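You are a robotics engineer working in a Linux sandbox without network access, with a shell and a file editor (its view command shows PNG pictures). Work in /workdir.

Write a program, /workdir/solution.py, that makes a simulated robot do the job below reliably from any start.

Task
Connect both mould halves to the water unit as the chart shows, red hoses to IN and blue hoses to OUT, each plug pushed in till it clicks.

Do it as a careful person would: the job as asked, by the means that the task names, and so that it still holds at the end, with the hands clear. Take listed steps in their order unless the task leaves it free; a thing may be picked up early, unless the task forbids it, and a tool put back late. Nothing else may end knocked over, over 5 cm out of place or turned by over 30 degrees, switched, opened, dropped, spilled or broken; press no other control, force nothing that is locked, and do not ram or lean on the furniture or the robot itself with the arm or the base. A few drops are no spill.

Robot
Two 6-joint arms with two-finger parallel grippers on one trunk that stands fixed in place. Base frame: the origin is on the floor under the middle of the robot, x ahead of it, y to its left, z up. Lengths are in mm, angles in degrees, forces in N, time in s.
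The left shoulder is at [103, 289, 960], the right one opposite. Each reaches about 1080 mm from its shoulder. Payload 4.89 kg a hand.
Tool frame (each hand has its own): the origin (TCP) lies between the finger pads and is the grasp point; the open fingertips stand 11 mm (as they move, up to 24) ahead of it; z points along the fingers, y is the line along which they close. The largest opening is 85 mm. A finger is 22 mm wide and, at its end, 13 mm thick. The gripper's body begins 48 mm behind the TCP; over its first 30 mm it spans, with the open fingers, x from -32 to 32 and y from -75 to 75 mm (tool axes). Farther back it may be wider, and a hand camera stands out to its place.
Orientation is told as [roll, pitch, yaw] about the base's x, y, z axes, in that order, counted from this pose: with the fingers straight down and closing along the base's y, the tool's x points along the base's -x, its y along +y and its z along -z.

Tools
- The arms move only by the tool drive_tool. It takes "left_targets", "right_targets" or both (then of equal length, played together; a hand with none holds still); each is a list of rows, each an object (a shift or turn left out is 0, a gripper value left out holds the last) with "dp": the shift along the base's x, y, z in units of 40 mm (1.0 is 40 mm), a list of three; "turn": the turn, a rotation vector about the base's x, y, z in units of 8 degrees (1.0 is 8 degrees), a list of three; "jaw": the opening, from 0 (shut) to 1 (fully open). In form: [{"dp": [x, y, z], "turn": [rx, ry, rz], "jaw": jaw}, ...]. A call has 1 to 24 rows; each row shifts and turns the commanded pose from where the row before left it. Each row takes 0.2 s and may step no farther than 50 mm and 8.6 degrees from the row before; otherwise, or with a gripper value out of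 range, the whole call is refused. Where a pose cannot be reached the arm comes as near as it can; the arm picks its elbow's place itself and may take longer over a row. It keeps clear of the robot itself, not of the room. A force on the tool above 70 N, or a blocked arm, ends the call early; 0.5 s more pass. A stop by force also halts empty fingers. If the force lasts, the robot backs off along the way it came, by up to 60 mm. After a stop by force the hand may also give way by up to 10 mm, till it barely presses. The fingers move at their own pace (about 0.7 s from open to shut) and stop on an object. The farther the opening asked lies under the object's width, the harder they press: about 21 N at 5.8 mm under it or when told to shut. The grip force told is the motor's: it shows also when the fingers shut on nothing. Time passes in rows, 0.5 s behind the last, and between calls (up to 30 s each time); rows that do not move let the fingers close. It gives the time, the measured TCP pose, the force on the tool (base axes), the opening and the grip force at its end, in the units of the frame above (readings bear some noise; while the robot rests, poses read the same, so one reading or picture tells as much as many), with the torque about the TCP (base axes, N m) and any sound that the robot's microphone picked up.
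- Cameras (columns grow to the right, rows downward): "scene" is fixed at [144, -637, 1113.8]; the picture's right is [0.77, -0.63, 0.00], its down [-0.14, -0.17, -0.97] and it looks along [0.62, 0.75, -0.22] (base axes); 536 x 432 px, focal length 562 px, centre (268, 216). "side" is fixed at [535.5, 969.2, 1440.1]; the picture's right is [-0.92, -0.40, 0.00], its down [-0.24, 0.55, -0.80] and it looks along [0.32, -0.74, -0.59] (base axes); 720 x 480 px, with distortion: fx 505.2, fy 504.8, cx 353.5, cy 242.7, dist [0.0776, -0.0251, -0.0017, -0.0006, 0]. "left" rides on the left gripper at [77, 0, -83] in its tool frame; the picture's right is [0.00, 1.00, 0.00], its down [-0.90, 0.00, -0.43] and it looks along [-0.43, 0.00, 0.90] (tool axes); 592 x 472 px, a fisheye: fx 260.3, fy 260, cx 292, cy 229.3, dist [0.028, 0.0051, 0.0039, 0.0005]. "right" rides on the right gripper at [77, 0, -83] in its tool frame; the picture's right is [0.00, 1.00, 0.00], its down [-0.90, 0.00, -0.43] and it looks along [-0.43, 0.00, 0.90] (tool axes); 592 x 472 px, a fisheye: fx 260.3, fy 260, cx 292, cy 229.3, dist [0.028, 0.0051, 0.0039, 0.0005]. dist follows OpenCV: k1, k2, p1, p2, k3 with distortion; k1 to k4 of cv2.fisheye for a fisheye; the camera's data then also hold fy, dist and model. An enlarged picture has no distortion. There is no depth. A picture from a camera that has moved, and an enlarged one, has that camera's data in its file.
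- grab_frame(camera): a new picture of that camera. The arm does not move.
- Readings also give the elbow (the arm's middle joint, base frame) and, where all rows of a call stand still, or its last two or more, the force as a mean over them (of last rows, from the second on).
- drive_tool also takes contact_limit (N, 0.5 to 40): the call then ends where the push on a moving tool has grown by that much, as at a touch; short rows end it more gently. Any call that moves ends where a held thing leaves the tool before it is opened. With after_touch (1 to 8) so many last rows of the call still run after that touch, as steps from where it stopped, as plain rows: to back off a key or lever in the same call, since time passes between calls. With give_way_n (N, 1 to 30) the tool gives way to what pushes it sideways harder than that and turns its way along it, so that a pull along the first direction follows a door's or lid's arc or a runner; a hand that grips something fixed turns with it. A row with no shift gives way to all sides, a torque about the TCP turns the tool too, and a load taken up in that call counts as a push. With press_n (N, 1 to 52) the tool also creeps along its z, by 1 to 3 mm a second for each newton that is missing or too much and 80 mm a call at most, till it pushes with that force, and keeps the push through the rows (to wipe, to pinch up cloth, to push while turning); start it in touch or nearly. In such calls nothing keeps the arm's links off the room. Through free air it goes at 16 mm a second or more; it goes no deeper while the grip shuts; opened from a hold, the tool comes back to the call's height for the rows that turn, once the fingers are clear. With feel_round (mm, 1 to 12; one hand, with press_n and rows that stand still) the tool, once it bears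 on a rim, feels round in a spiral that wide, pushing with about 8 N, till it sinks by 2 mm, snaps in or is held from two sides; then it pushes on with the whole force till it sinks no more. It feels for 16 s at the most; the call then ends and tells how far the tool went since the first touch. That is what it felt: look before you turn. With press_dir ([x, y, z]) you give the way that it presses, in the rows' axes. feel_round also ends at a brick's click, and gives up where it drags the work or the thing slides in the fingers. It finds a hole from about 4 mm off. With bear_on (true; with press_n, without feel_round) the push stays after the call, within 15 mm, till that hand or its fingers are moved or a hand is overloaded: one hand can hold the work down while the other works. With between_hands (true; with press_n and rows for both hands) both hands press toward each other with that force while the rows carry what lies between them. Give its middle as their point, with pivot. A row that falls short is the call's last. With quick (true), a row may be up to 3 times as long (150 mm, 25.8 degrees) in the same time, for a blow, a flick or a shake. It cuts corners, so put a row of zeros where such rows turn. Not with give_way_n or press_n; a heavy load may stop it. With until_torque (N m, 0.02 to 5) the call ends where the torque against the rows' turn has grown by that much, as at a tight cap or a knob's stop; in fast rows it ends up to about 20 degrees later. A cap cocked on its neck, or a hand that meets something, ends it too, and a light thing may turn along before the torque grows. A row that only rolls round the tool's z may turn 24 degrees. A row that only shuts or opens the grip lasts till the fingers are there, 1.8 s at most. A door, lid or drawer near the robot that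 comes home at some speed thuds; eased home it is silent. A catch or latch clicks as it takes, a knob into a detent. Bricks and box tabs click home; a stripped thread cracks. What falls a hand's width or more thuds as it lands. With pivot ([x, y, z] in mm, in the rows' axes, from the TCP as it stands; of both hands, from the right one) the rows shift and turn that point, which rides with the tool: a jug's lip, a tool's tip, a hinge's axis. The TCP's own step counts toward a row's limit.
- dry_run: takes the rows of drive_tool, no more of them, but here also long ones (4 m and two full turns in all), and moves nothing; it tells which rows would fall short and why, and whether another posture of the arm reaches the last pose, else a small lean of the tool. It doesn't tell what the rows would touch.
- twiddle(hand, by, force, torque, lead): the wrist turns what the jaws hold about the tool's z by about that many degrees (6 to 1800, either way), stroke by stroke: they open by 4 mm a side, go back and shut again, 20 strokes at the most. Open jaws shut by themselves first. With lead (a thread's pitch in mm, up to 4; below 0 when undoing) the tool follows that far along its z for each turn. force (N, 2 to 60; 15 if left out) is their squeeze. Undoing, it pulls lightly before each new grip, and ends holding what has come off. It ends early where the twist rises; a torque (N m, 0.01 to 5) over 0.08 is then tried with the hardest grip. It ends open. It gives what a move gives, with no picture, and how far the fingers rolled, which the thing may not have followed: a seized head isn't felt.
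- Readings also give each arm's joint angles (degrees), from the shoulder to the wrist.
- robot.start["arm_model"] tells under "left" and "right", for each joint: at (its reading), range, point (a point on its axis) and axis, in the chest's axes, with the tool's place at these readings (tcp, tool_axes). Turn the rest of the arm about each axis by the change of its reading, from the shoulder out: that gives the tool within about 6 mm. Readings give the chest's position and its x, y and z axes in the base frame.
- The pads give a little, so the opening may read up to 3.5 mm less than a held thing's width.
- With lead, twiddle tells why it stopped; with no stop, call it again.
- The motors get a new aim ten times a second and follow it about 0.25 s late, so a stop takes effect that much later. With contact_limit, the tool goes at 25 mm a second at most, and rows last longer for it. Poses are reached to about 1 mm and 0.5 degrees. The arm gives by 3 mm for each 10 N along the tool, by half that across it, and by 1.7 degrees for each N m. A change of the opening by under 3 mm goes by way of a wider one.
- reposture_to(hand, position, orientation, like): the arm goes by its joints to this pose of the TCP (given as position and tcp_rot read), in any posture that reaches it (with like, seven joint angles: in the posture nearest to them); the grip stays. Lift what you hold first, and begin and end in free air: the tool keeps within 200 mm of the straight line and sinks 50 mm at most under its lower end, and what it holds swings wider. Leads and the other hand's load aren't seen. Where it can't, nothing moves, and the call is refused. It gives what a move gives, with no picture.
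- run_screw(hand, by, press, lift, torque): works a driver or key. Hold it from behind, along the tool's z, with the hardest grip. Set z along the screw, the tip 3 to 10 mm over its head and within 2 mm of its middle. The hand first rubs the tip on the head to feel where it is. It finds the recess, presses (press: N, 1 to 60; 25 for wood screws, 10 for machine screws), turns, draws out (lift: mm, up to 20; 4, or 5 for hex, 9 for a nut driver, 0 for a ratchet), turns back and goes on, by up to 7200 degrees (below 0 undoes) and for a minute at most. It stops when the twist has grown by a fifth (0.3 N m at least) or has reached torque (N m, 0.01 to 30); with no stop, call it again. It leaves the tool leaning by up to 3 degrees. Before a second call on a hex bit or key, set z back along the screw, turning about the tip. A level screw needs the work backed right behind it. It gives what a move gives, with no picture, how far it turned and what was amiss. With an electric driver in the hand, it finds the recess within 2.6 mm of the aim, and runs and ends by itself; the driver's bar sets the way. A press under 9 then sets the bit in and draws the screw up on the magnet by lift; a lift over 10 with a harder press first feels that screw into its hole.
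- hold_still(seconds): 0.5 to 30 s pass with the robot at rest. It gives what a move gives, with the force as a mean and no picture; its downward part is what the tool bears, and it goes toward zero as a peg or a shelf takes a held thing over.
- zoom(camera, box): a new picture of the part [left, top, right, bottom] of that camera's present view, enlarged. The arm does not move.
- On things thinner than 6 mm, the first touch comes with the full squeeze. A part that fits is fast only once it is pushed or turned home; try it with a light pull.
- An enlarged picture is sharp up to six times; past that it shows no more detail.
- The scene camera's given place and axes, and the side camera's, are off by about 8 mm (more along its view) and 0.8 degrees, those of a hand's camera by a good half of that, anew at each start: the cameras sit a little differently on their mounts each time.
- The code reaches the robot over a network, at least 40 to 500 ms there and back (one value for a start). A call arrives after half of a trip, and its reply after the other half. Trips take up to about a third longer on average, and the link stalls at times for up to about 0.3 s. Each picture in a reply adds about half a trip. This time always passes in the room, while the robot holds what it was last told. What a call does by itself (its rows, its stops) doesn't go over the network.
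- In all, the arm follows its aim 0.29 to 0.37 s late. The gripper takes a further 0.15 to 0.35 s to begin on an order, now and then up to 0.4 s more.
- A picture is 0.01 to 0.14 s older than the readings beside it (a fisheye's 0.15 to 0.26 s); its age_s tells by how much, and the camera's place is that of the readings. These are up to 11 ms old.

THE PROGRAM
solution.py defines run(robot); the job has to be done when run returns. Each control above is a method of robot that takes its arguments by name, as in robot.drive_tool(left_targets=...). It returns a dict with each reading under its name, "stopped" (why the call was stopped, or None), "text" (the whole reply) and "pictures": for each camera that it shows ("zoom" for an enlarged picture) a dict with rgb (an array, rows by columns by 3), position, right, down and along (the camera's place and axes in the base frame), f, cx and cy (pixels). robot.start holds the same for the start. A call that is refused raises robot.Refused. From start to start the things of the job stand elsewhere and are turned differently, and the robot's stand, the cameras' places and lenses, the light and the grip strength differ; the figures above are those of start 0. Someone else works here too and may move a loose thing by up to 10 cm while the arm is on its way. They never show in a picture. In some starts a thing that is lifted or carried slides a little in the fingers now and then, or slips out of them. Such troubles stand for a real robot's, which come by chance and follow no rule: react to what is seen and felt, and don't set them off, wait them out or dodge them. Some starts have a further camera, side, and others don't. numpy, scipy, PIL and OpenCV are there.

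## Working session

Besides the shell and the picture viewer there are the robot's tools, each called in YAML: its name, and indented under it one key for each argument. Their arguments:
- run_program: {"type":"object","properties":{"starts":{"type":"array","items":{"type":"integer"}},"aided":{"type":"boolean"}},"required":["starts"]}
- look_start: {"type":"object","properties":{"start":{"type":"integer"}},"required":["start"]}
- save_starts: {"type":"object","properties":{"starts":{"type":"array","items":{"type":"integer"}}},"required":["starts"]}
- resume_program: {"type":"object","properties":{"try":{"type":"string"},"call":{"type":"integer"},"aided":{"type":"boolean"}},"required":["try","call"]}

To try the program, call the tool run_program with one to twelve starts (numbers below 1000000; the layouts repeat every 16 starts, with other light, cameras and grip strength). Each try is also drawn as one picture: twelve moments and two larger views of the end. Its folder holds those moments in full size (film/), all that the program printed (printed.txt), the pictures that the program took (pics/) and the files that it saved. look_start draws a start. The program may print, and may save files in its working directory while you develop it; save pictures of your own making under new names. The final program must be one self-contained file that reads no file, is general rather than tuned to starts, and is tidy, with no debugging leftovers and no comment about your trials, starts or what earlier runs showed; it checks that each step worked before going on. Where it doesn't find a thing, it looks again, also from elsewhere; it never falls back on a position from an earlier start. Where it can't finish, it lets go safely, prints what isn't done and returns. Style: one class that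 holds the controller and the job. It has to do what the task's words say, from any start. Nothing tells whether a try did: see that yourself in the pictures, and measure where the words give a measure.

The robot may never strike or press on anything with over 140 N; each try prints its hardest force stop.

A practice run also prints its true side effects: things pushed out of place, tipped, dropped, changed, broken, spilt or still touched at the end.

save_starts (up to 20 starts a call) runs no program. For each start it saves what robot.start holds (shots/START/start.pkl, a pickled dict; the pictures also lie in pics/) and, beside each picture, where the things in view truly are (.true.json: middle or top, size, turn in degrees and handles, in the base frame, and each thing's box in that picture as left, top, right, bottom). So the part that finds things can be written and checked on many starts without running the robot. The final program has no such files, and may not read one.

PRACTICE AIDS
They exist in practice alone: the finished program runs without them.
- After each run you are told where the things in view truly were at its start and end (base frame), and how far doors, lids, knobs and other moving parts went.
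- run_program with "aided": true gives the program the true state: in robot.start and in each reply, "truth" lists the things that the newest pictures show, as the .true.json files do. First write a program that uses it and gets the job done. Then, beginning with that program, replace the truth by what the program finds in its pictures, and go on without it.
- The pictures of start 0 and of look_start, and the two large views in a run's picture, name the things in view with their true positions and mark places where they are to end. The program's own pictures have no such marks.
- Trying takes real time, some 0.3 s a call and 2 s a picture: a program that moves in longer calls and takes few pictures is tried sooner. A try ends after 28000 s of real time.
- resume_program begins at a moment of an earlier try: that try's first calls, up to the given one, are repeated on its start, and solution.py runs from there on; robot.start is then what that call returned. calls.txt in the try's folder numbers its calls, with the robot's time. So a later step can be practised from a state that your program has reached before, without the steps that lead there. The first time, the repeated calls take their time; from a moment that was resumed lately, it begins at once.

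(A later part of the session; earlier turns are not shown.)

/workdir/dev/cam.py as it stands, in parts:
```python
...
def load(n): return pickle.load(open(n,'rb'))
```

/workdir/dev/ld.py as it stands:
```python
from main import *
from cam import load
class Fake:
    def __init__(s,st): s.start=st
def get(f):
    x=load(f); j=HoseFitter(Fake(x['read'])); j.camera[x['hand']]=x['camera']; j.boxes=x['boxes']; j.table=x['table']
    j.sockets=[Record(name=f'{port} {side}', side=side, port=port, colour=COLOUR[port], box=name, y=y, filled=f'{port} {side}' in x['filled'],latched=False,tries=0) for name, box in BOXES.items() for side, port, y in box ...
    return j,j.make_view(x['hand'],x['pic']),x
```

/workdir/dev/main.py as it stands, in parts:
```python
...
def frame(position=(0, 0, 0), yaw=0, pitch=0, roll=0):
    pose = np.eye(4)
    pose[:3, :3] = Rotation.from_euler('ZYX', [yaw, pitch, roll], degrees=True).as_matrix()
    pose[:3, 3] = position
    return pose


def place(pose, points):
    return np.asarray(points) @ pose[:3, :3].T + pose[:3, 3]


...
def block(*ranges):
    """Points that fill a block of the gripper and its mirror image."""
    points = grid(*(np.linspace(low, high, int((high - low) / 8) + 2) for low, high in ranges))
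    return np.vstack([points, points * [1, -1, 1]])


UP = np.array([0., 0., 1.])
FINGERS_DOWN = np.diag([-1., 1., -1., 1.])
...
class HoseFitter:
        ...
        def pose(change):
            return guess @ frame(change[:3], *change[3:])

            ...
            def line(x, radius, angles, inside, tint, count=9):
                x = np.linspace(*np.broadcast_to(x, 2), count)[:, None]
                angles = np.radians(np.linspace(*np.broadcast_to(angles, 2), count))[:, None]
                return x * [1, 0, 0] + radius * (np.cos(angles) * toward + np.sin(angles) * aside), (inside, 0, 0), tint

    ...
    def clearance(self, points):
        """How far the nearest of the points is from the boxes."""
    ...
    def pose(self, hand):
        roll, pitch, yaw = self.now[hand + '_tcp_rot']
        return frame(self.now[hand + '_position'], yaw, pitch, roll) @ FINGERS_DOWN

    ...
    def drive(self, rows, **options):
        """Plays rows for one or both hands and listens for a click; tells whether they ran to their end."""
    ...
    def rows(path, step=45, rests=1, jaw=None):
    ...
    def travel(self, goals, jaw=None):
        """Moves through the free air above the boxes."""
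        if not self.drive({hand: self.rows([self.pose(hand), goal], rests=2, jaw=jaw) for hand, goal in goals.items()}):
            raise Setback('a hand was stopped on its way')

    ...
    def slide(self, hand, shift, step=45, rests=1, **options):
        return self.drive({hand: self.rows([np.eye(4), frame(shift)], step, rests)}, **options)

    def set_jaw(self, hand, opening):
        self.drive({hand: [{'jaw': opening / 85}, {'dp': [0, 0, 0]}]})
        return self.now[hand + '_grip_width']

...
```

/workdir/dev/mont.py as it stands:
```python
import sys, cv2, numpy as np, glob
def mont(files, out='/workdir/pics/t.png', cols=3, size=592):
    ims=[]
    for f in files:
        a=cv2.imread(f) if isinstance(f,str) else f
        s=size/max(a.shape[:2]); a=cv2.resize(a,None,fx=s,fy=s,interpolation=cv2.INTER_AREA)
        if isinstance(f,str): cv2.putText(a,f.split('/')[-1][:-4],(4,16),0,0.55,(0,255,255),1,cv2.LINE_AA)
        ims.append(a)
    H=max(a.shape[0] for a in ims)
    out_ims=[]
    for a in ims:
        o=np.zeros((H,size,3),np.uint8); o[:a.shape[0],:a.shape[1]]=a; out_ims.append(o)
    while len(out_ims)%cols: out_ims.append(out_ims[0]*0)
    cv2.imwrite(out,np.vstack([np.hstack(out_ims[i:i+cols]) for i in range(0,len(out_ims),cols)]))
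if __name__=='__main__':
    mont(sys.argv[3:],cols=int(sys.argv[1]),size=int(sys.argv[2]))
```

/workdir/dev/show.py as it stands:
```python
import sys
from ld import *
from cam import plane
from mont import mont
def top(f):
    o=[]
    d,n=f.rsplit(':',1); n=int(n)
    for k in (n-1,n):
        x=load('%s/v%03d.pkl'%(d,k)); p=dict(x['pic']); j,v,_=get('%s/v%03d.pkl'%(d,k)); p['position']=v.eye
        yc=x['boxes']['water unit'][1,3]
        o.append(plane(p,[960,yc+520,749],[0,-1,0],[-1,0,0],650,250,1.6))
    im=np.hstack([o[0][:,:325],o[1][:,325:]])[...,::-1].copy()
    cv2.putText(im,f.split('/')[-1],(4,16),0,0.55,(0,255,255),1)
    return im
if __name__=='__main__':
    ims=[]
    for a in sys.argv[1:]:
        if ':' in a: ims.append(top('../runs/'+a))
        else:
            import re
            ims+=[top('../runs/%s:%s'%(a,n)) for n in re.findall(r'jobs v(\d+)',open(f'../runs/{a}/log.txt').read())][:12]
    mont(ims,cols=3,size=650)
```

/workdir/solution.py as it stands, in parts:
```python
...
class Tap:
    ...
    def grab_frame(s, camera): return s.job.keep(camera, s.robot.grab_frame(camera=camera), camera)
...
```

```bash
cd /workdir/dev; for s in 3 4 5 13; do python3 show.py 013_start$s; cp ../pics/t.png ../pics/s$s.png; done; for s in 3 4 5 13; do echo "== $s"; grep -E "CHOSE|SETBACK|SHIFT" ../runs/013_start$s/log.txt | cut -c1-100 | head -32; done
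```

```text
== 3
   7.8 CHOSE SUPPLY A room 68.1 free 28.7 open 28 yaw -58 True
  58.4 CHOSE RETURN A room 12.4 free 24.9 open 31 yaw -47 True
 120.3 CHOSE SUPPLY B room 124.4 free 28.8 open 28 yaw 60 True
 170.3 CHOSE RETURN B room 34.8 free 29.0 open 28 yaw 56 True
 232.0 CHOSE IN B room 102.3 free 1.8 open 26 yaw -57 True
 242.8  SETBACK there is no room for the fingers
 251.6 CHOSE IN B room 100.3 free 1.9 open 26 yaw -59 True
 262.4  SETBACK there is no room for the fingers
 271.1 CHOSE OUT B room 55.8 free 0.5 open 31 yaw -67 False
 271.1  SHIFT [712.9, -160.8, 746.5, -68.5] [742.9, -145.8, 746.5, -68.5]
 305.4 CHOSE OUT B room 62.5 free 3.3 open 23 yaw -56 True
 359.0 CHOSE OUT A room 77.0 free 0.1 open 28 yaw 54 False
 359.0  SHIFT [715.6, 441.6, 746.5, 66.0] [745.6, 411.6, 746.5, 66.0]
 375.7  SETBACK a finger came down on something
 384.7 CHOSE OUT A room 82.9 free 0.3 open 31 yaw 47 False
 384.7  SHIFT [707.9, 302.8, 746.5, -74.5] [737.9, 287.8, 746.5, -74.5]
 420.2 CHOSE IN A room 101.5 free 1.9 open 23 yaw 64 True
 431.3  SETBACK there is no room for the fingers
 440.4 CHOSE OUT A room 62.5 free 0.5 open 31 yaw 69 False
 440.4  SHIFT [710.6, 403.4, 746.5, 82.5] [740.6, 388.4, 746.5, 82.5]
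 462.8  SETBACK the hand met something or lost the plug
 474.7 CHOSE IN A room 99.2 free 28.3 open 28 yaw 68 True
 524.1 CHOSE OUT A room 44.9 free 26.3 open 28 yaw 46 True
 580.5 CHOSE IN B room 94.6 free 28.5 open 28 yaw -66 False
 580.5  SHIFT [679.6, -158.1, 746.5, -72.0] [709.6, -158.1, 746.5, -72.0]
 599.9  SETBACK the hand met something or lost the plug
 608.5 CHOSE IN B room 87.3 free 27.8 open 28 yaw -60 True
== 4
   7.6 CHOSE RETURN B room 12.9 free 24.3 open 33 yaw 42 True
  54.7 CHOSE OUT B room 37.6 free 29.7 open 28 yaw -46 True
 110.8 CHOSE SUPPLY A room 125.8 free 29.5 open 28 yaw -66 True
 161.2 CHOSE IN A room 31.2 free 28.8 open 28 yaw 68 True
 210.0 CHOSE SUPPLY B room 77.9 free 6.4 open 38 yaw 83 True
 260.2 CHOSE IN B room 114.3 free 27.2 open 28 yaw -68 True
 307.6 CHOSE RETURN A room -10.5 free 27.8 open 31 yaw -67 False
 307.6  SETBACK there is no room to shift the hose
== 5
   7.1 CHOSE RETURN A room 16.5 free 18.6 open 36 yaw -23 True
  52.8 CHOSE OUT A room 33.8 free 27.0 open 28 yaw 48 True
 107.5 CHOSE SUPPLY A room 116.6 free 28.1 open 28 yaw -58 True
 152.8 CHOSE IN A room 81.4 free 28.5 open 28 yaw 68 True
 201.5 CHOSE SUPPLY B room 11.5 free 6.9 open 31 yaw 61 True
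 253.1 CHOSE IN B room 11.7 free 4.4 open 23 yaw -56 True
 300.9 CHOSE OUT B room 3.8 free 23.0 open 36 yaw -77 True
 355.7 CHOSE RETURN B room 59.2 free 0.3 open 31 yaw 21 False
 355.7  SHIFT [713.8, 103.5, 744.2, 33.0] [653.8, 43.5, 744.2, 33.0]
 373.5  SETBACK the hand met something or lost the plug
 381.9 CHOSE RETURN B room 69.4 free 3.8 open 31 yaw 21 True
 391.4  SETBACK there is no room for the fingers
 399.8 CHOSE RETURN B room 70.0 free 4.0 open 31 yaw 19 True
 409.3  SETBACK there is no room for the fingers
 417.4 CHOSE RETURN B room 68.7 free 4.9 open 31 yaw 21 False
 417.4  SHIFT [704.7, 105.4, 744.2, 43.5] [704.7, 135.4, 744.2, 63.5]
 435.0  SETBACK the hand met something or lost the plug
 443.4 CHOSE RETURN B room 76.9 free 7.1 open 36 yaw 11 True
 452.9  SETBACK there is no room for the fingers
 461.9 CHOSE RETURN B room 77.9 free 5.4 open 33 yaw 18 True
 471.4  SETBACK there is no room for the fingers
 480.4 CHOSE RETURN B room 77.3 free 5.7 open 33 yaw 18 False
 480.4  SHIFT [707.1, 112.0, 744.2, 45.0] [647.1, 22.0, 744.2, 85.0]
 498.3  SETBACK the hand met something or lost the plug
 512.5 CHOSE RETURN B room 94.5 free 0.4 open 28 yaw 36 False
 512.5  SHIFT [694.5, 124.0, 744.2, 46.5] [649.5, 34.0, 744.2, 86.5]
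 548.1 CHOSE RETURN B room 170.4 free 30.5 open 28 yaw 78 True
== 13
   7.8 CHOSE RETURN A room 15.5 free 27.0 open 31 yaw -49 True
  59.8 CHOSE OUT A room 28.0 free 28.0 open 28 yaw 54 True
 112.5 CHOSE RETURN B room 98.3 free 21.6 open 28 yaw 70 True
 167.8 CHOSE SUPPLY A room 179.1 free 29.3 open 28 yaw -60 True
 219.4 CHOSE IN A room 90.0 free 29.0 open 28 yaw 78 True
 273.5 CHOSE SUPPLY B room 14.5 free 27.7 open 28 yaw 66 True
 333.4 CHOSE OUT B room 78.1 free 0.2 open 28 yaw -48 False
 333.4  SHIFT [742.2, -160.3, 744.6, -52.5] [697.2, -160.3, 744.6, -72.5]
 348.9  SETBACK a finger came down on something
 357.4 CHOSE OUT B room 81.1 free 0.1 open 28 yaw -46 False
 357.4  SHIFT [736.6, -153.2, 744.6, -61.0] [721.6, -168.2, 744.6, -81.0]
 373.3  SETBACK a finger came down on something
 381.8 CHOSE IN B room 50.7 free 0.1 open 28 yaw -44 False
 381.8  SHIFT [772.8, -159.7, 744.6, -44.0] [772.8, -84.7, 744.6, -44.0]
 417.0 CHOSE OUT B room 79.9 free 0.1 open 28 yaw -52 False
 417.0  SHIFT [738.2, -163.4, 744.6, -62.5] [693.2, -163.4, 744.6, -82.5]
 430.8  SETBACK the hand met something or lost the plug
 439.4 CHOSE IN B room 91.9 free 0.2 open 28 yaw -42 False
 439.4  SHIFT [730.4, -136.0, 744.6, -52.5] [760.4, -76.0, 744.6, -52.5]
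 455.4  SETBACK a finger came down on something
 463.9 CHOSE OUT B room 77.4 free 0.0 open 28 yaw -54 False
 463.9  SHIFT [739.3, -162.4, 744.6, -57.0] [769.3, -72.4, 744.6, -57.0]
 477.4  SETBACK the hand met something or lost the plug
 485.9 CHOSE IN B room 87.8 free 0.1 open 28 yaw -44 False
 485.9  SHIFT [726.0, -130.6, 744.6, -47.0] [756.0, -100.6, 744.6, -47.0]
 501.5  SETBACK a finger came down on something
 509.5 CHOSE OUT B room 79.0 free 0.1 open 28 yaw -54 False
 509.5  SHIFT [737.6, -162.5, 744.6, -58.5] [692.6, -162.5, 744.6, -58.5]
 523.0  SETBACK the hand met something or lost the plug
 531.5 CHOSE IN B room 98.0 free 0.4 open 31 yaw -29 False
 531.5  SHIFT [732.5, -135.3, 744.6, -44.0] [747.5, -105.3, 744.6, -24.0]
 547.0  SETBACK a finger came down on something
```

View /workdir/pics/s3.png

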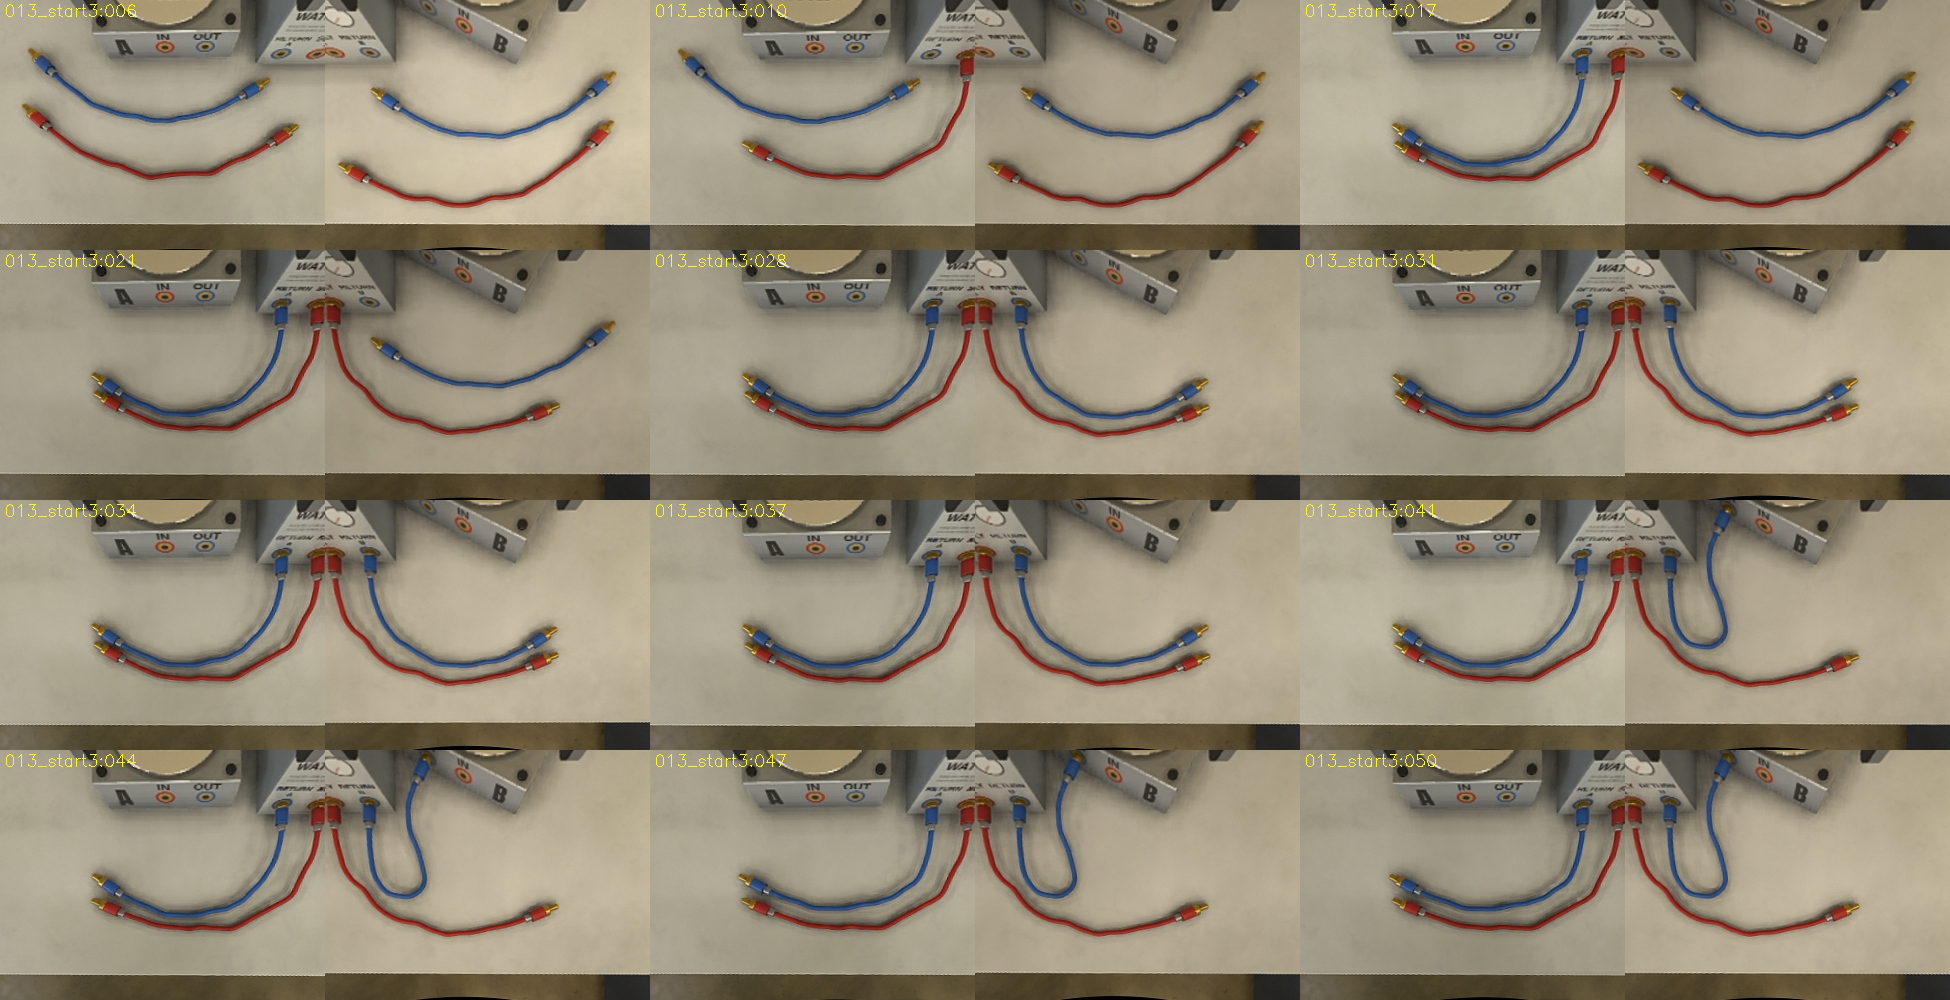

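View /workdir/pics/s4.png

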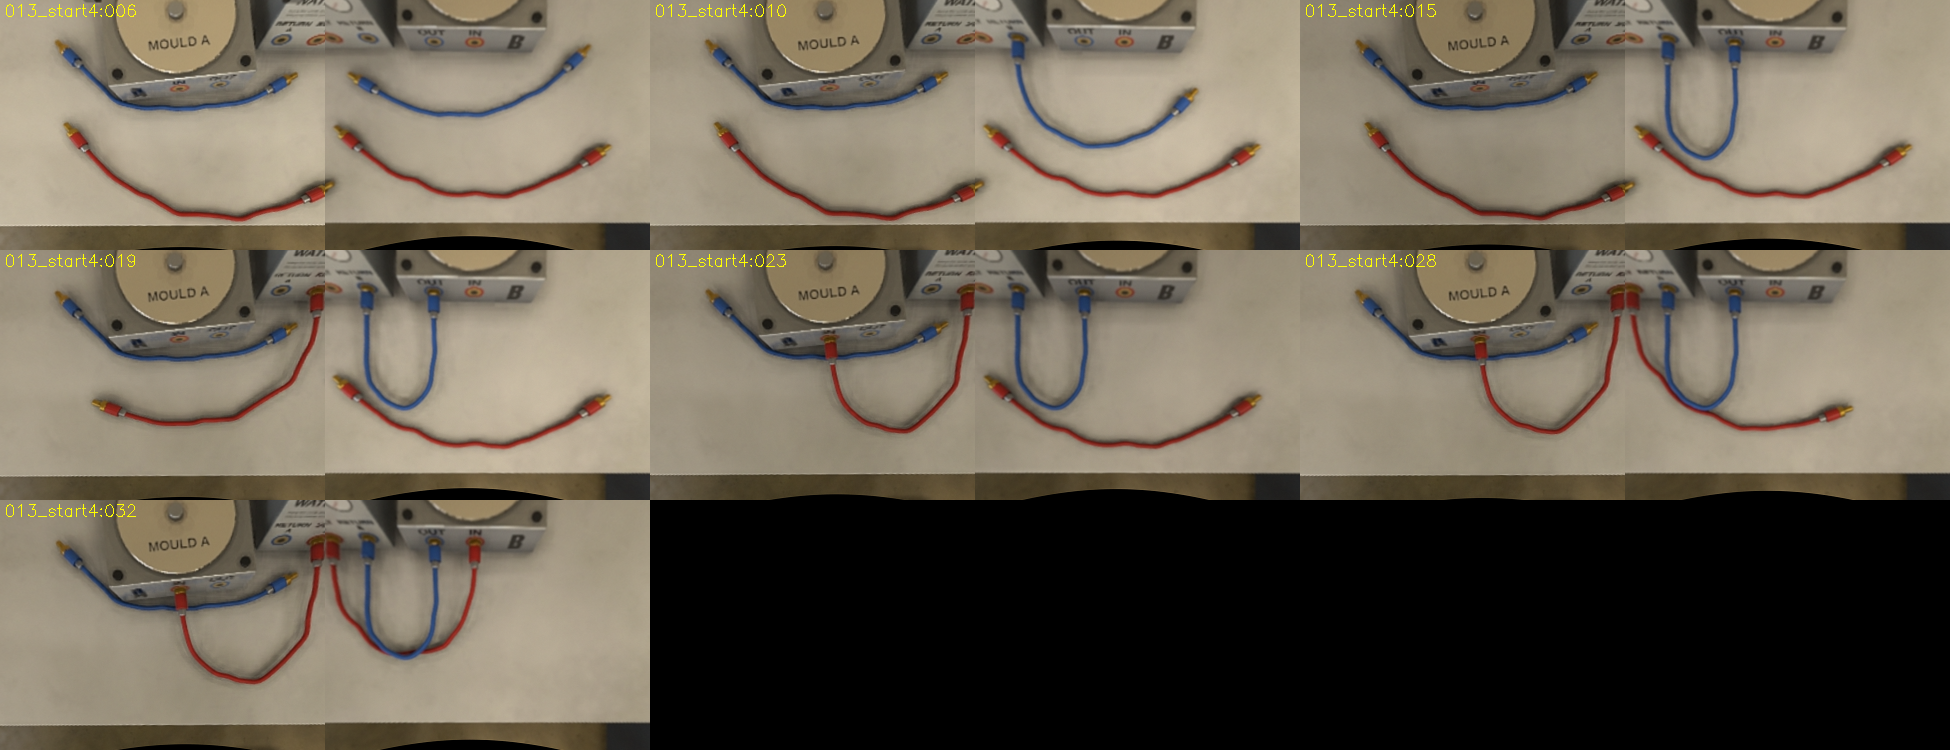

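View /workdir/pics/s5.png

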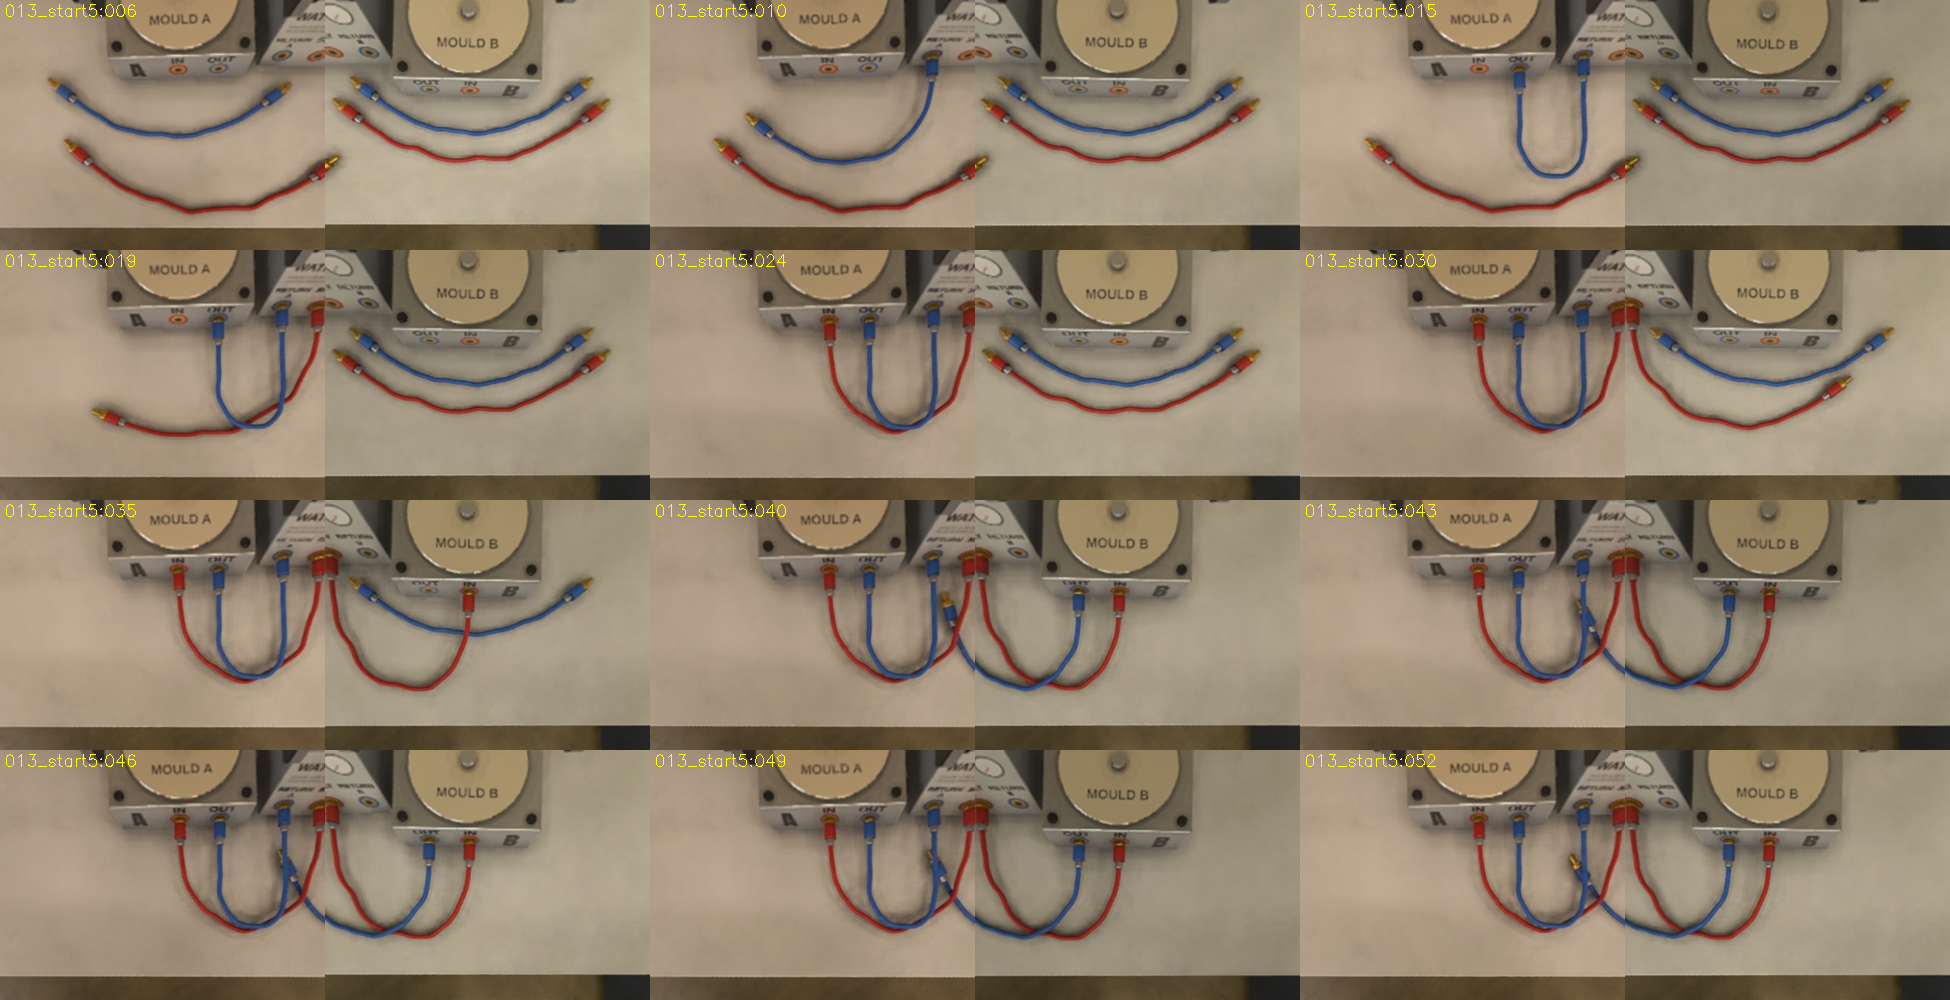

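View /workdir/pics/s13.png

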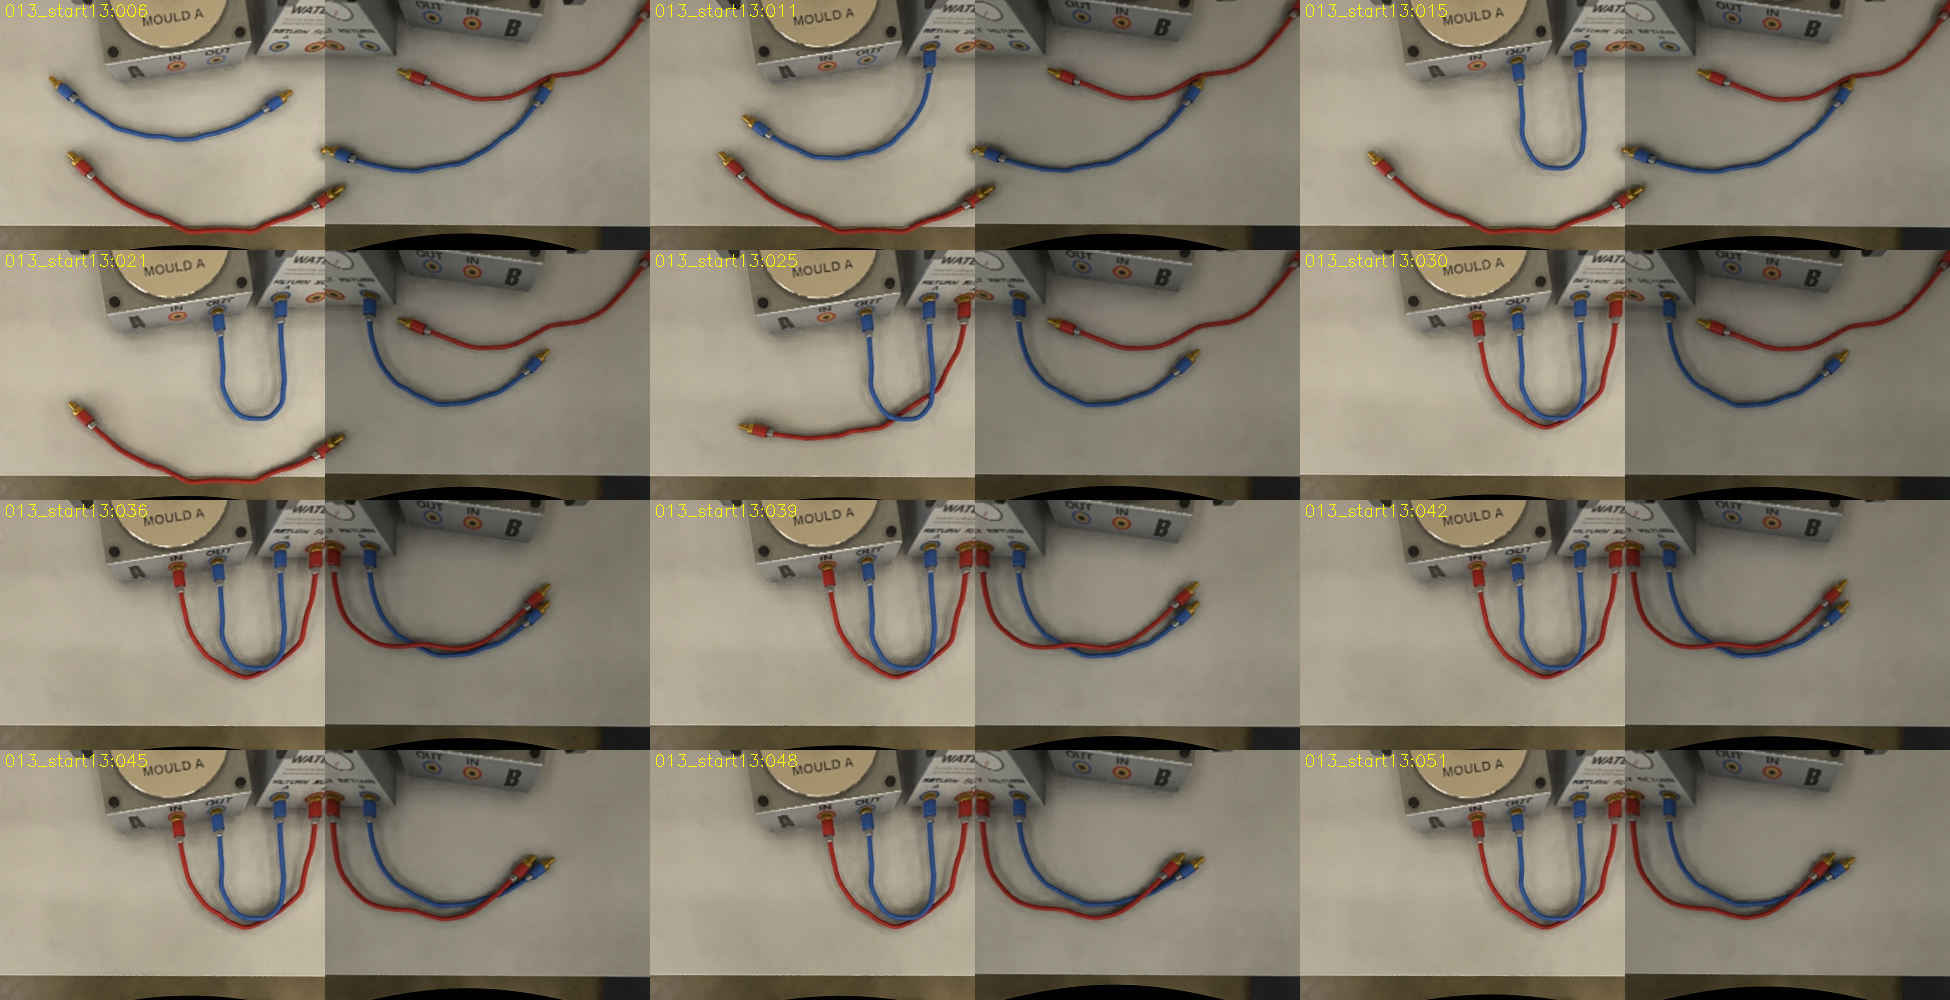

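```bash
cd /workdir
cat > dev/x1.py <<'E'

def run(robot):
    import pickle
    j = HoseFitter(robot)
    h = 'right'
    j.travel({h: frame((400, -330, 1000), 50) @ FINGERS_DOWN, 'left': frame((520, 480, 1070)) @ FINGERS_DOWN})
    for w in (85, 36, 26, 17):
        j.set_jaw(h, w); j.drive({h: [{'dp': [0, 0, 0]}] * 3})
        r = robot.grab_frame(camera='scene')
        pickle.dump((r['pictures']['scene'], j.pose(h), w), open('g%d.pkl' % w, 'wb'))
    j.travel({h: frame((700, 60, 1000), 90) @ FINGERS_DOWN}, jaw=26)
    for d in (10, 22, 30, 38, 44, 50, 56, 62, 66, 70, 74):
        j.travel({h: frame((863 - d, 60, 910), 90) @ FINGERS_DOWN})
        j.drive({h: j.rows([j.pose(h), frame((863 - d, 60, 775), 90) @ FINGERS_DOWN], step=6)}, contact_limit=3)
        print(d, j.now[h + '_position'], j.now[h + '_wrist_force'], bool(j.now['stopped']))
        j.slide(h, (910 - j.pose(h)[2, 3]) * UP)
E
cat dev/main.py dev/x1.py > solution.py
```

```text
(no output)
```

run_program:
  starts: [0]
  aided: true

```text
start 0: the program ran to its end; ended at 101 s after 47 calls; force stops 0; side effects: none; picture: runs/014_start0/film.png
truly, at the start (base frame, mm): red hose middle [629.0, 321.0, 745.0]; red hose plug middle [699.0, 127.0, 749.0], turned -138.0 degrees; red hose plug middle [673.0, 522.0, 749.0], turned -34.0 degrees; blue hose middle [771.0, 367.0, 745.0]; blue hose plug middle [811.0, 194.0, 749.0], turned -145.0 degrees; blue hose plug middle [831.0, 535.0, 749.0], turned -41.0 degrees; red hose middle [724.0, -90.0, 745.0]; red hose plug middle [781.0, 108.0, 749.0], turned -38.0 degrees; red hose plug middle [780.0, -288.0, 749.0], turned -142.0 degrees; blue hose middle [781.0, -81.0, 745.0]; blue hose plug middle [818.0, 94.0, 749.0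], turned -34.0 degrees; blue hose plug middle [844.0, -247.0, 749.0], turned -138.0 degrees
truly, at the end (base frame, mm): red hose middle [629.0, 321.0, 745.0]; red hose plug middle [699.0, 127.0, 749.0], turned -138.0 degrees; red hose plug middle [673.0, 522.0, 749.0], turned -34.0 degrees; blue hose middle [771.0, 367.0, 745.0]; blue hose plug middle [811.0, 194.0, 749.0], turned -145.0 degrees; blue hose plug middle [831.0, 535.0, 749.0], turned -41.0 degrees; red hose middle [724.0, -90.0, 745.0]; red hose plug middle [781.0, 108.0, 749.0], turned -38.0 degrees; red hose plug middle [780.0, -288.0, 749.0], turned -142.0 degrees; blue hose middle [781.0, -79.0, 745.0]; blue hose plug middle [811.0, 98.0, 749.0], turned -30.0 degrees; blue hose plug middle [844.0, -247.0, 749.0], turned -138.0 degrees; water unit middle [948.0, 140.0, 805.0], turned -90.0 degrees; mould half middle [968.0, -90.0, 780.0], turned -92.0 degrees; mould half middle [930.0, 377.0, 780.0], turned -92.0 degrees
10 [834.9, 59.6, 868.5] [-1.8, -0.2, 0.6] True
22 [836.4, 59.0, 877.3] [-0.3, 0.7, 0.5] True
30 [834.0, 60.6, 862.7] [0.3, 0.2, -0.5] True
38 [823.9, 63.2, 861.2] [-0.8, 0.1, 0.8] True
44 [817.9, 62.8, 862.4] [-0.4, 0.1, 0.2] True
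50 [813.5, 59.4, 858.8] [-0.1, -0.9, 0.2] True
56 [805.7, 62.1, 777.4] [-0.2, 0.5, -0.2] False
62 [801.5, 59.0, 773.6] [-0.6, -0.1, 0.5] False
66 [798.0, 58.4, 774.4] [0.7, 0.3, 0.3] False
70 [793.3, 57.7, 772.9] [-0.1, 0.5, 0.2] False
74 [790.8, 60.8, 775.7] [-0.7, -0.2, 0.0] True
```

```bash
cd /workdir; cat > dev/x1v.py <<'E'
import pickle, numpy as np, cv2
ims=[]
for w in (85,36,26,17):
    p,T,_=pickle.load(open('runs/014_start0/g%d.pkl'%w,'rb'))
    A=np.array([p['right'],p['down'],p['along']]); k=3
    y,z=np.meshgrid(np.arange(-100,100,1/k),np.arange(-160,40,1/k))
    P=np.stack([0*y,y,z],-1)@T[:3,:3].T+T[:3,3]
    s=(P-p['position'])@A.T; uv=(p['f']*s[...,:2]/s[...,2:]+[p['cx'],p['cy']]).astype(np.float32)
    im=cv2.remap(p['rgb'],uv,None,cv2.INTER_CUBIC)[...,::-1].copy()
    im=np.clip(255*(im/255.)**0.6,0,255).astype(np.uint8)
    for v in range(-100,100,20): cv2.line(im,((v+100)*k,0),((v+100)*k,600),(0,200,0) if v else (0,0,255),1)
    for v in range(-160,40,20): cv2.line(im,(0,(v+160)*k),(600,(v+160)*k),(0,200,0) if v else (0,0,255),1)
    ims.append(im)
cv2.imwrite('pics/t.png',np.vstack([np.hstack(ims[:2]),np.hstack(ims[2:])]))
E
python3 dev/x1v.py
```

```text
(no output)
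```

View /workdir/pics/t.png

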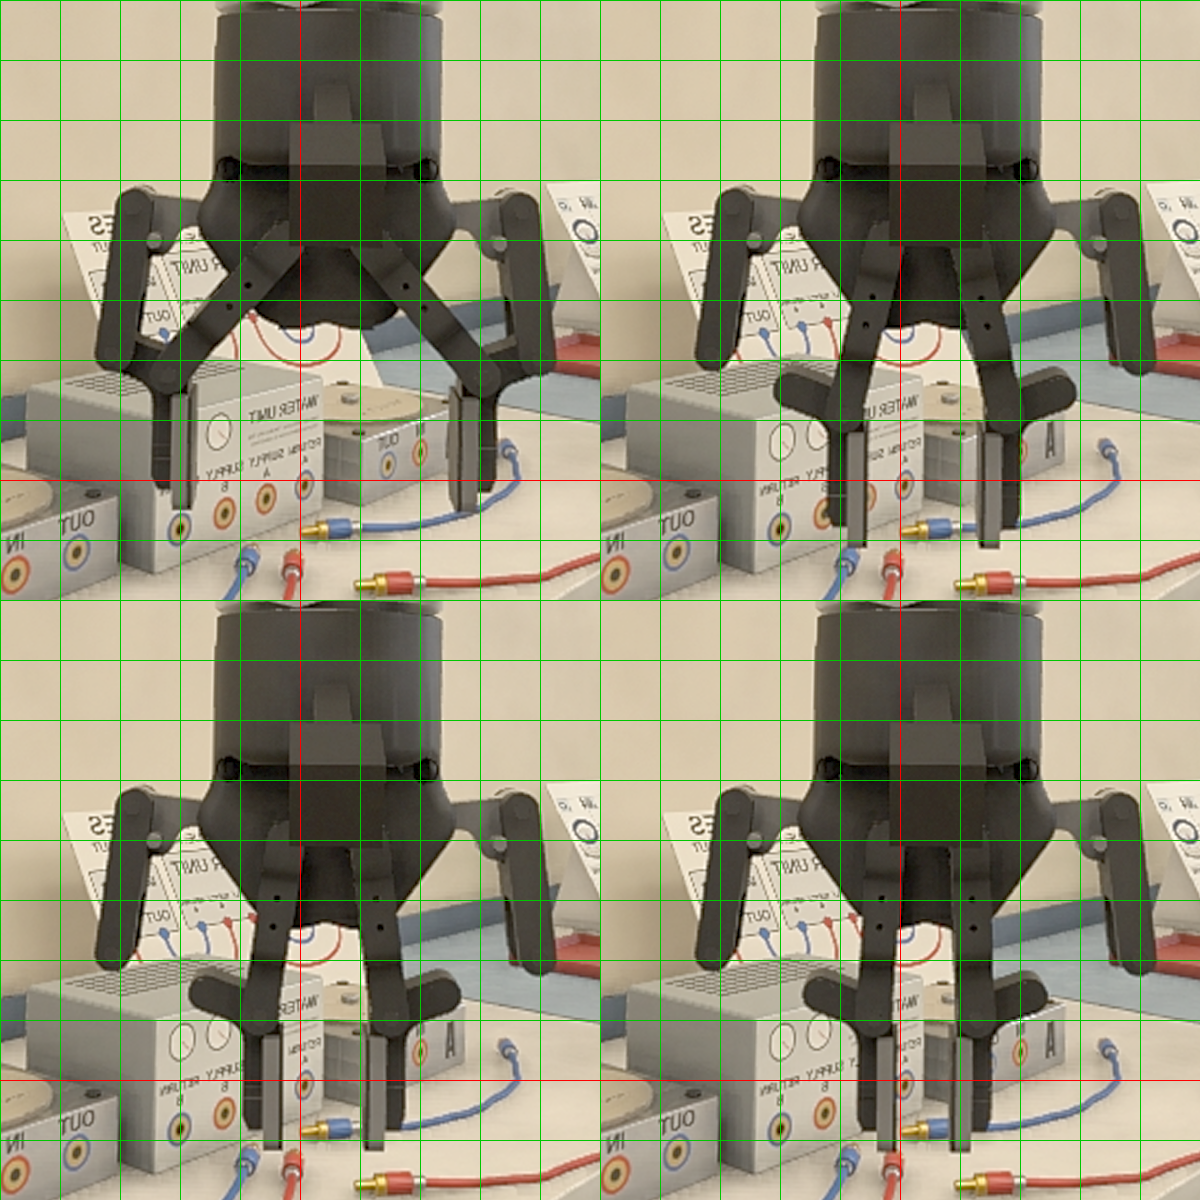

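```bash
cd /workdir/dev; cat ld.py; cat > x2.py <<'E'
from ld import *
import main
from main import *
def body(w):
    h=w/2
    return np.vstack([block((-11,11),(h,h+6.5),(-14,23.5)),block((-11,11),(h+6.5,h+13),(-14,17.5)),
      block((-13.5,13.5),(h+6,h+38),(-33,-15)), block((-13.5, 13.5), (60, 76), (-97, -36)),
      block((-32, 32), (0, 42), (-150, -48)), block((-54, -30), (0, 14), (-123, -80)), block((63, 98), (0, 14), (-117, -81))])
for s in (4,5,3,0,1,8,14):
    j,v,raw=get('../runs/013_start%d/v005.pkl'%s); j2,v2,raw2=get('../runs/013_start%d/v006.pkl'%s)
    P={(round(t['centre'][0]),round(t['centre'][1])):t for t in raw['truth']+raw2['truth'] if t['name']=='blue hose plug'}
    for k,t in sorted(P.items(),key=lambda a:-a[0][1]):
        plug=frame(t['centre'],t['yaw']+90); out=[]
        for pitch in (-25,0):
          for rolls in ((0,),(-12,12)):
            best=(-99,)
            for turn in (0,9,-9,18,-18,27,-27,35,-35):
              for roll in rolls:
                w=23+0.3*abs(turn); B=body(w)
                T=plug@frame((-7,0,0),turn,roll=roll)@frame((0,0,0),pitch=pitch)@frame((0,0,14.5))@FINGERS_DOWN
                T[2,3]+=740-place(T,B)[:,2].min()
                best=max(best,(round(j.clearance(place(T,B)),1),turn,roll))
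            out.append(best)
        if out[0][0]<14: print(s,k,round(t['yaw']+90),out)
E
python3 x2.py
```

```text
from main import *
from cam import load
class Fake:
    def __init__(s,st): s.start=st
def get(f):
    x=load(f); j=HoseFitter(Fake(x['read'])); j.camera[x['hand']]=x['camera']; j.boxes=x['boxes']; j.table=x['table']
    j.sockets=[Record(name=f'{port} {side}', side=side, port=port, colour=COLOUR[port], box=name, y=y, filled=f'{port} {side}' in x['filled'],latched=False,tries=0) for name, box in BOXES.items() for side, port, y in box.sockets]
    return j,j.make_view(x['hand'],x['pic']),x
4 (875, 547) 44 [(np.float64(-7.7), -35, 0), (np.float64(4.1), -35, -12), (np.float64(27.0), 35, 0), (np.float64(34.3), 35, -12)]
4 (829, 209) -60 [(np.float64(-9.0), -18, 0), (np.float64(-0.8), 9, 12), (np.float64(-2.1), 9, 0), (np.float64(8.3), 18, 12)]
4 (865, -264) -45 [(np.float64(12.0), 35, 0), (np.float64(19.0), 35, 12), (np.float64(24.7), -35, 0), (np.float64(30.1), -35, 12)]
5 (818, 26) 52 [(np.float64(-6.6), -35, 0), (np.float64(3.7), -35, -12), (np.float64(-7.1), -9, 0), (np.float64(3.7), -18, -12)]
5 (818, -316) -52 [(np.float64(4.2), -18, 0), (np.float64(12.0), -18, 12), (np.float64(37.9), -35, 0), (np.float64(42.7), -35, 12)]
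0 (831, 535) 49 [(np.float64(10.9), -35, 0), (np.float64(13.5), -35, -12), (np.float64(13.6), 35, 0), (np.float64(20.4), 35, -12)]
1 (808, 208) -53 [(np.float64(-0.9), 35, 0), (np.float64(14.2), 35, 12), (np.float64(3.0), 9, 0), (np.float64(12.1), 18, 12)]
8 (818, 546) 52 [(np.float64(4.1), 35, 0), (np.float64(16.3), -35, -12), (np.float64(33.4), 35, 0), (np.float64(39.0), 35, -12)]
```

```bash
cd /workdir; grep -n "stopped" runs/013_start3/log.txt | grep -v "changed by as much" | cut -c1-220; grep -B6 -A4 "599.9  SETBACK" runs/013_start3/log.txt | cut -c1-170;  grep -B5 -A5 "462.8  SETBACK" runs/013_start3/log.txt | cut -c1-170; grep -h "held" runs/013_*/log.txt | grep " q " | awk '{print $5}' | sort -n | head -5;  grep -h " hover" runs/013_*/log.txt | awk '{print $5}' | sort -n | head -12 | xargs; grep -h " ring" runs/013_*/log.txt | awk '{print $4}' | sort -n | head -8 | xargs; grep -h "enter depth" runs/013_*/log.txt | awk '{print ($4>4.5)}' | sort | uniq -c; grep -h " fast" runs/013_*/log.txt | cut -c8- | sort | uniq -c
```

```text
187: 459.7    drv l 2  [708.9, 402.6, 764.7] [0.0, -0.2, 70.7] F [0.8, 0.7, 2.1] w 6.6 42.4 stopped in row 2 (left hand): the force on the tool passed its limit at 70 N (the readings
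 580.5  SHIFT [679.6, -158.1, 746.5, -72.0] [709.6, -158.1, 746.5, -72.0]
 590.5    drv r 4 15 [680.3, -159.0, 811.2] [0.0, 0.0, -72.3] F [-0.1, 0.6, 1.1] w 16.6 0.0 
 593.5    drv r 3 8 [680.4, -156.6, 771.7] [-0.1, -0.1, -71.8] F [0.1, 1.0, 0.1] w 16.6 0.0 
 595.8    drv r 8 4 [681.0, -155.9, 764.5] [-0.1, -0.1, -71.8] F [-0.1, -0.1, 0.5] w 16.6 0.0 stopped in row 8 (right hand): the force on the tool changed by as much as w
 597.6    drv r 2  [681.3, -154.2, 764.6] [0.0, -0.1, -71.8] F [0.3, -0.4, 0.2] w 7.5 45.6 
 599.9    drv r 3 15 [689.1, -157.0, 786.4] [-0.1, -0.1, -71.8] F [0.1, 0.4, -0.8] w 0.0 32.8 stopped in row 2 (right hand): the force on the tool changed by as much as w
 599.9  SETBACK the hand met something or lost the plug
 601.5    drv r 2  [688.9, -156.7, 786.6] [-0.1, -0.1, -71.8] F [0.0, 0.5, 0.1] w 28.0 0.0 
 603.6    drv r 1 25 [684.9, -148.3, 815.3] [-0.1, -0.1, -71.8] F [-0.3, -0.7, 0.1] w 28.0 0.1 
 605.4    drv r 5  [684.7, -150.3, 927.9] [0.0, -0.1, -71.8] F [0.0, 0.1, -0.4] w 28.0 0.2 
 608.5 jobs v066 IN B [713, -205, -60]
 452.2    drv l 4 15 [710.8, 402.9, 808.4] [-0.1, 0.1, 82.5] F [-0.2, -0.7, -1.2] w 16.3 0.0 
 455.3    drv l 4 8 [709.7, 402.8, 772.2] [0.1, -0.3, 70.6] F [-0.8, -0.4, -0.9] w 16.3 0.0 
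 457.7    drv l 8 4 [709.2, 401.5, 764.4] [0.1, -0.2, 70.6] F [-0.5, 0.4, 0.4] w 16.3 0.0 stopped in row 8 (left hand): the force on the tool changed by as much as was as
 459.7    drv l 2  [708.9, 402.6, 764.7] [0.0, -0.2, 70.7] F [0.8, 0.7, 2.1] w 6.6 42.4 stopped in row 2 (left hand): the force on the tool passed its limit at 70 N (the 
 462.8    drv l 4 15 [736.4, 392.4, 788.0] [0.4, -0.1, 80.2] F [-5.0, -5.0, -12.5] w 7.1 46.4 stopped in row 4 (left hand): the force on the tool changed by as much as wa
 462.8  SETBACK the hand met something or lost the plug
 464.2    drv l 5 15 [732.6, 384.4, 789.2] [0.2, -4.1, 79.5] F [0.4, 0.2, 1.3] w 6.4 46.3 stopped in row 2 (left hand): the force on the tool changed by as much as was as
 465.8    drv l 16 4 [733.1, 385.4, 787.3] [0.2, -4.1, 79.6] F [-0.4, -0.6, 0.5] w 5.5 35.3 
 467.4    drv l 2  [730.9, 386.2, 788.3] [0.3, -4.1, 79.5] F [-0.8, -0.3, 0.0] w 28.3 0.0 
 469.5    drv l 1 25 [730.7, 375.9, 815.5] [0.3, -4.1, 79.5] F [1.1, 0.4, -0.5] w 28.3 0.1 
 471.3    drv l 5  [731.4, 376.6, 926.4] [0.2, -4.1, 79.5] F [-0.4, 0.3, -0.2] w 28.3 0.0 
0.65
0.68
0.70
0.70
0.71
0.08 0.10 0.71 0.72 0.74 0.75 0.79 0.81 0.82 0.86 0.87 0.87
0.84 0.86 0.87 0.87 0.87 0.87 0.87 0.88
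     34 0
     92 1
     92  fast True clicked True
```

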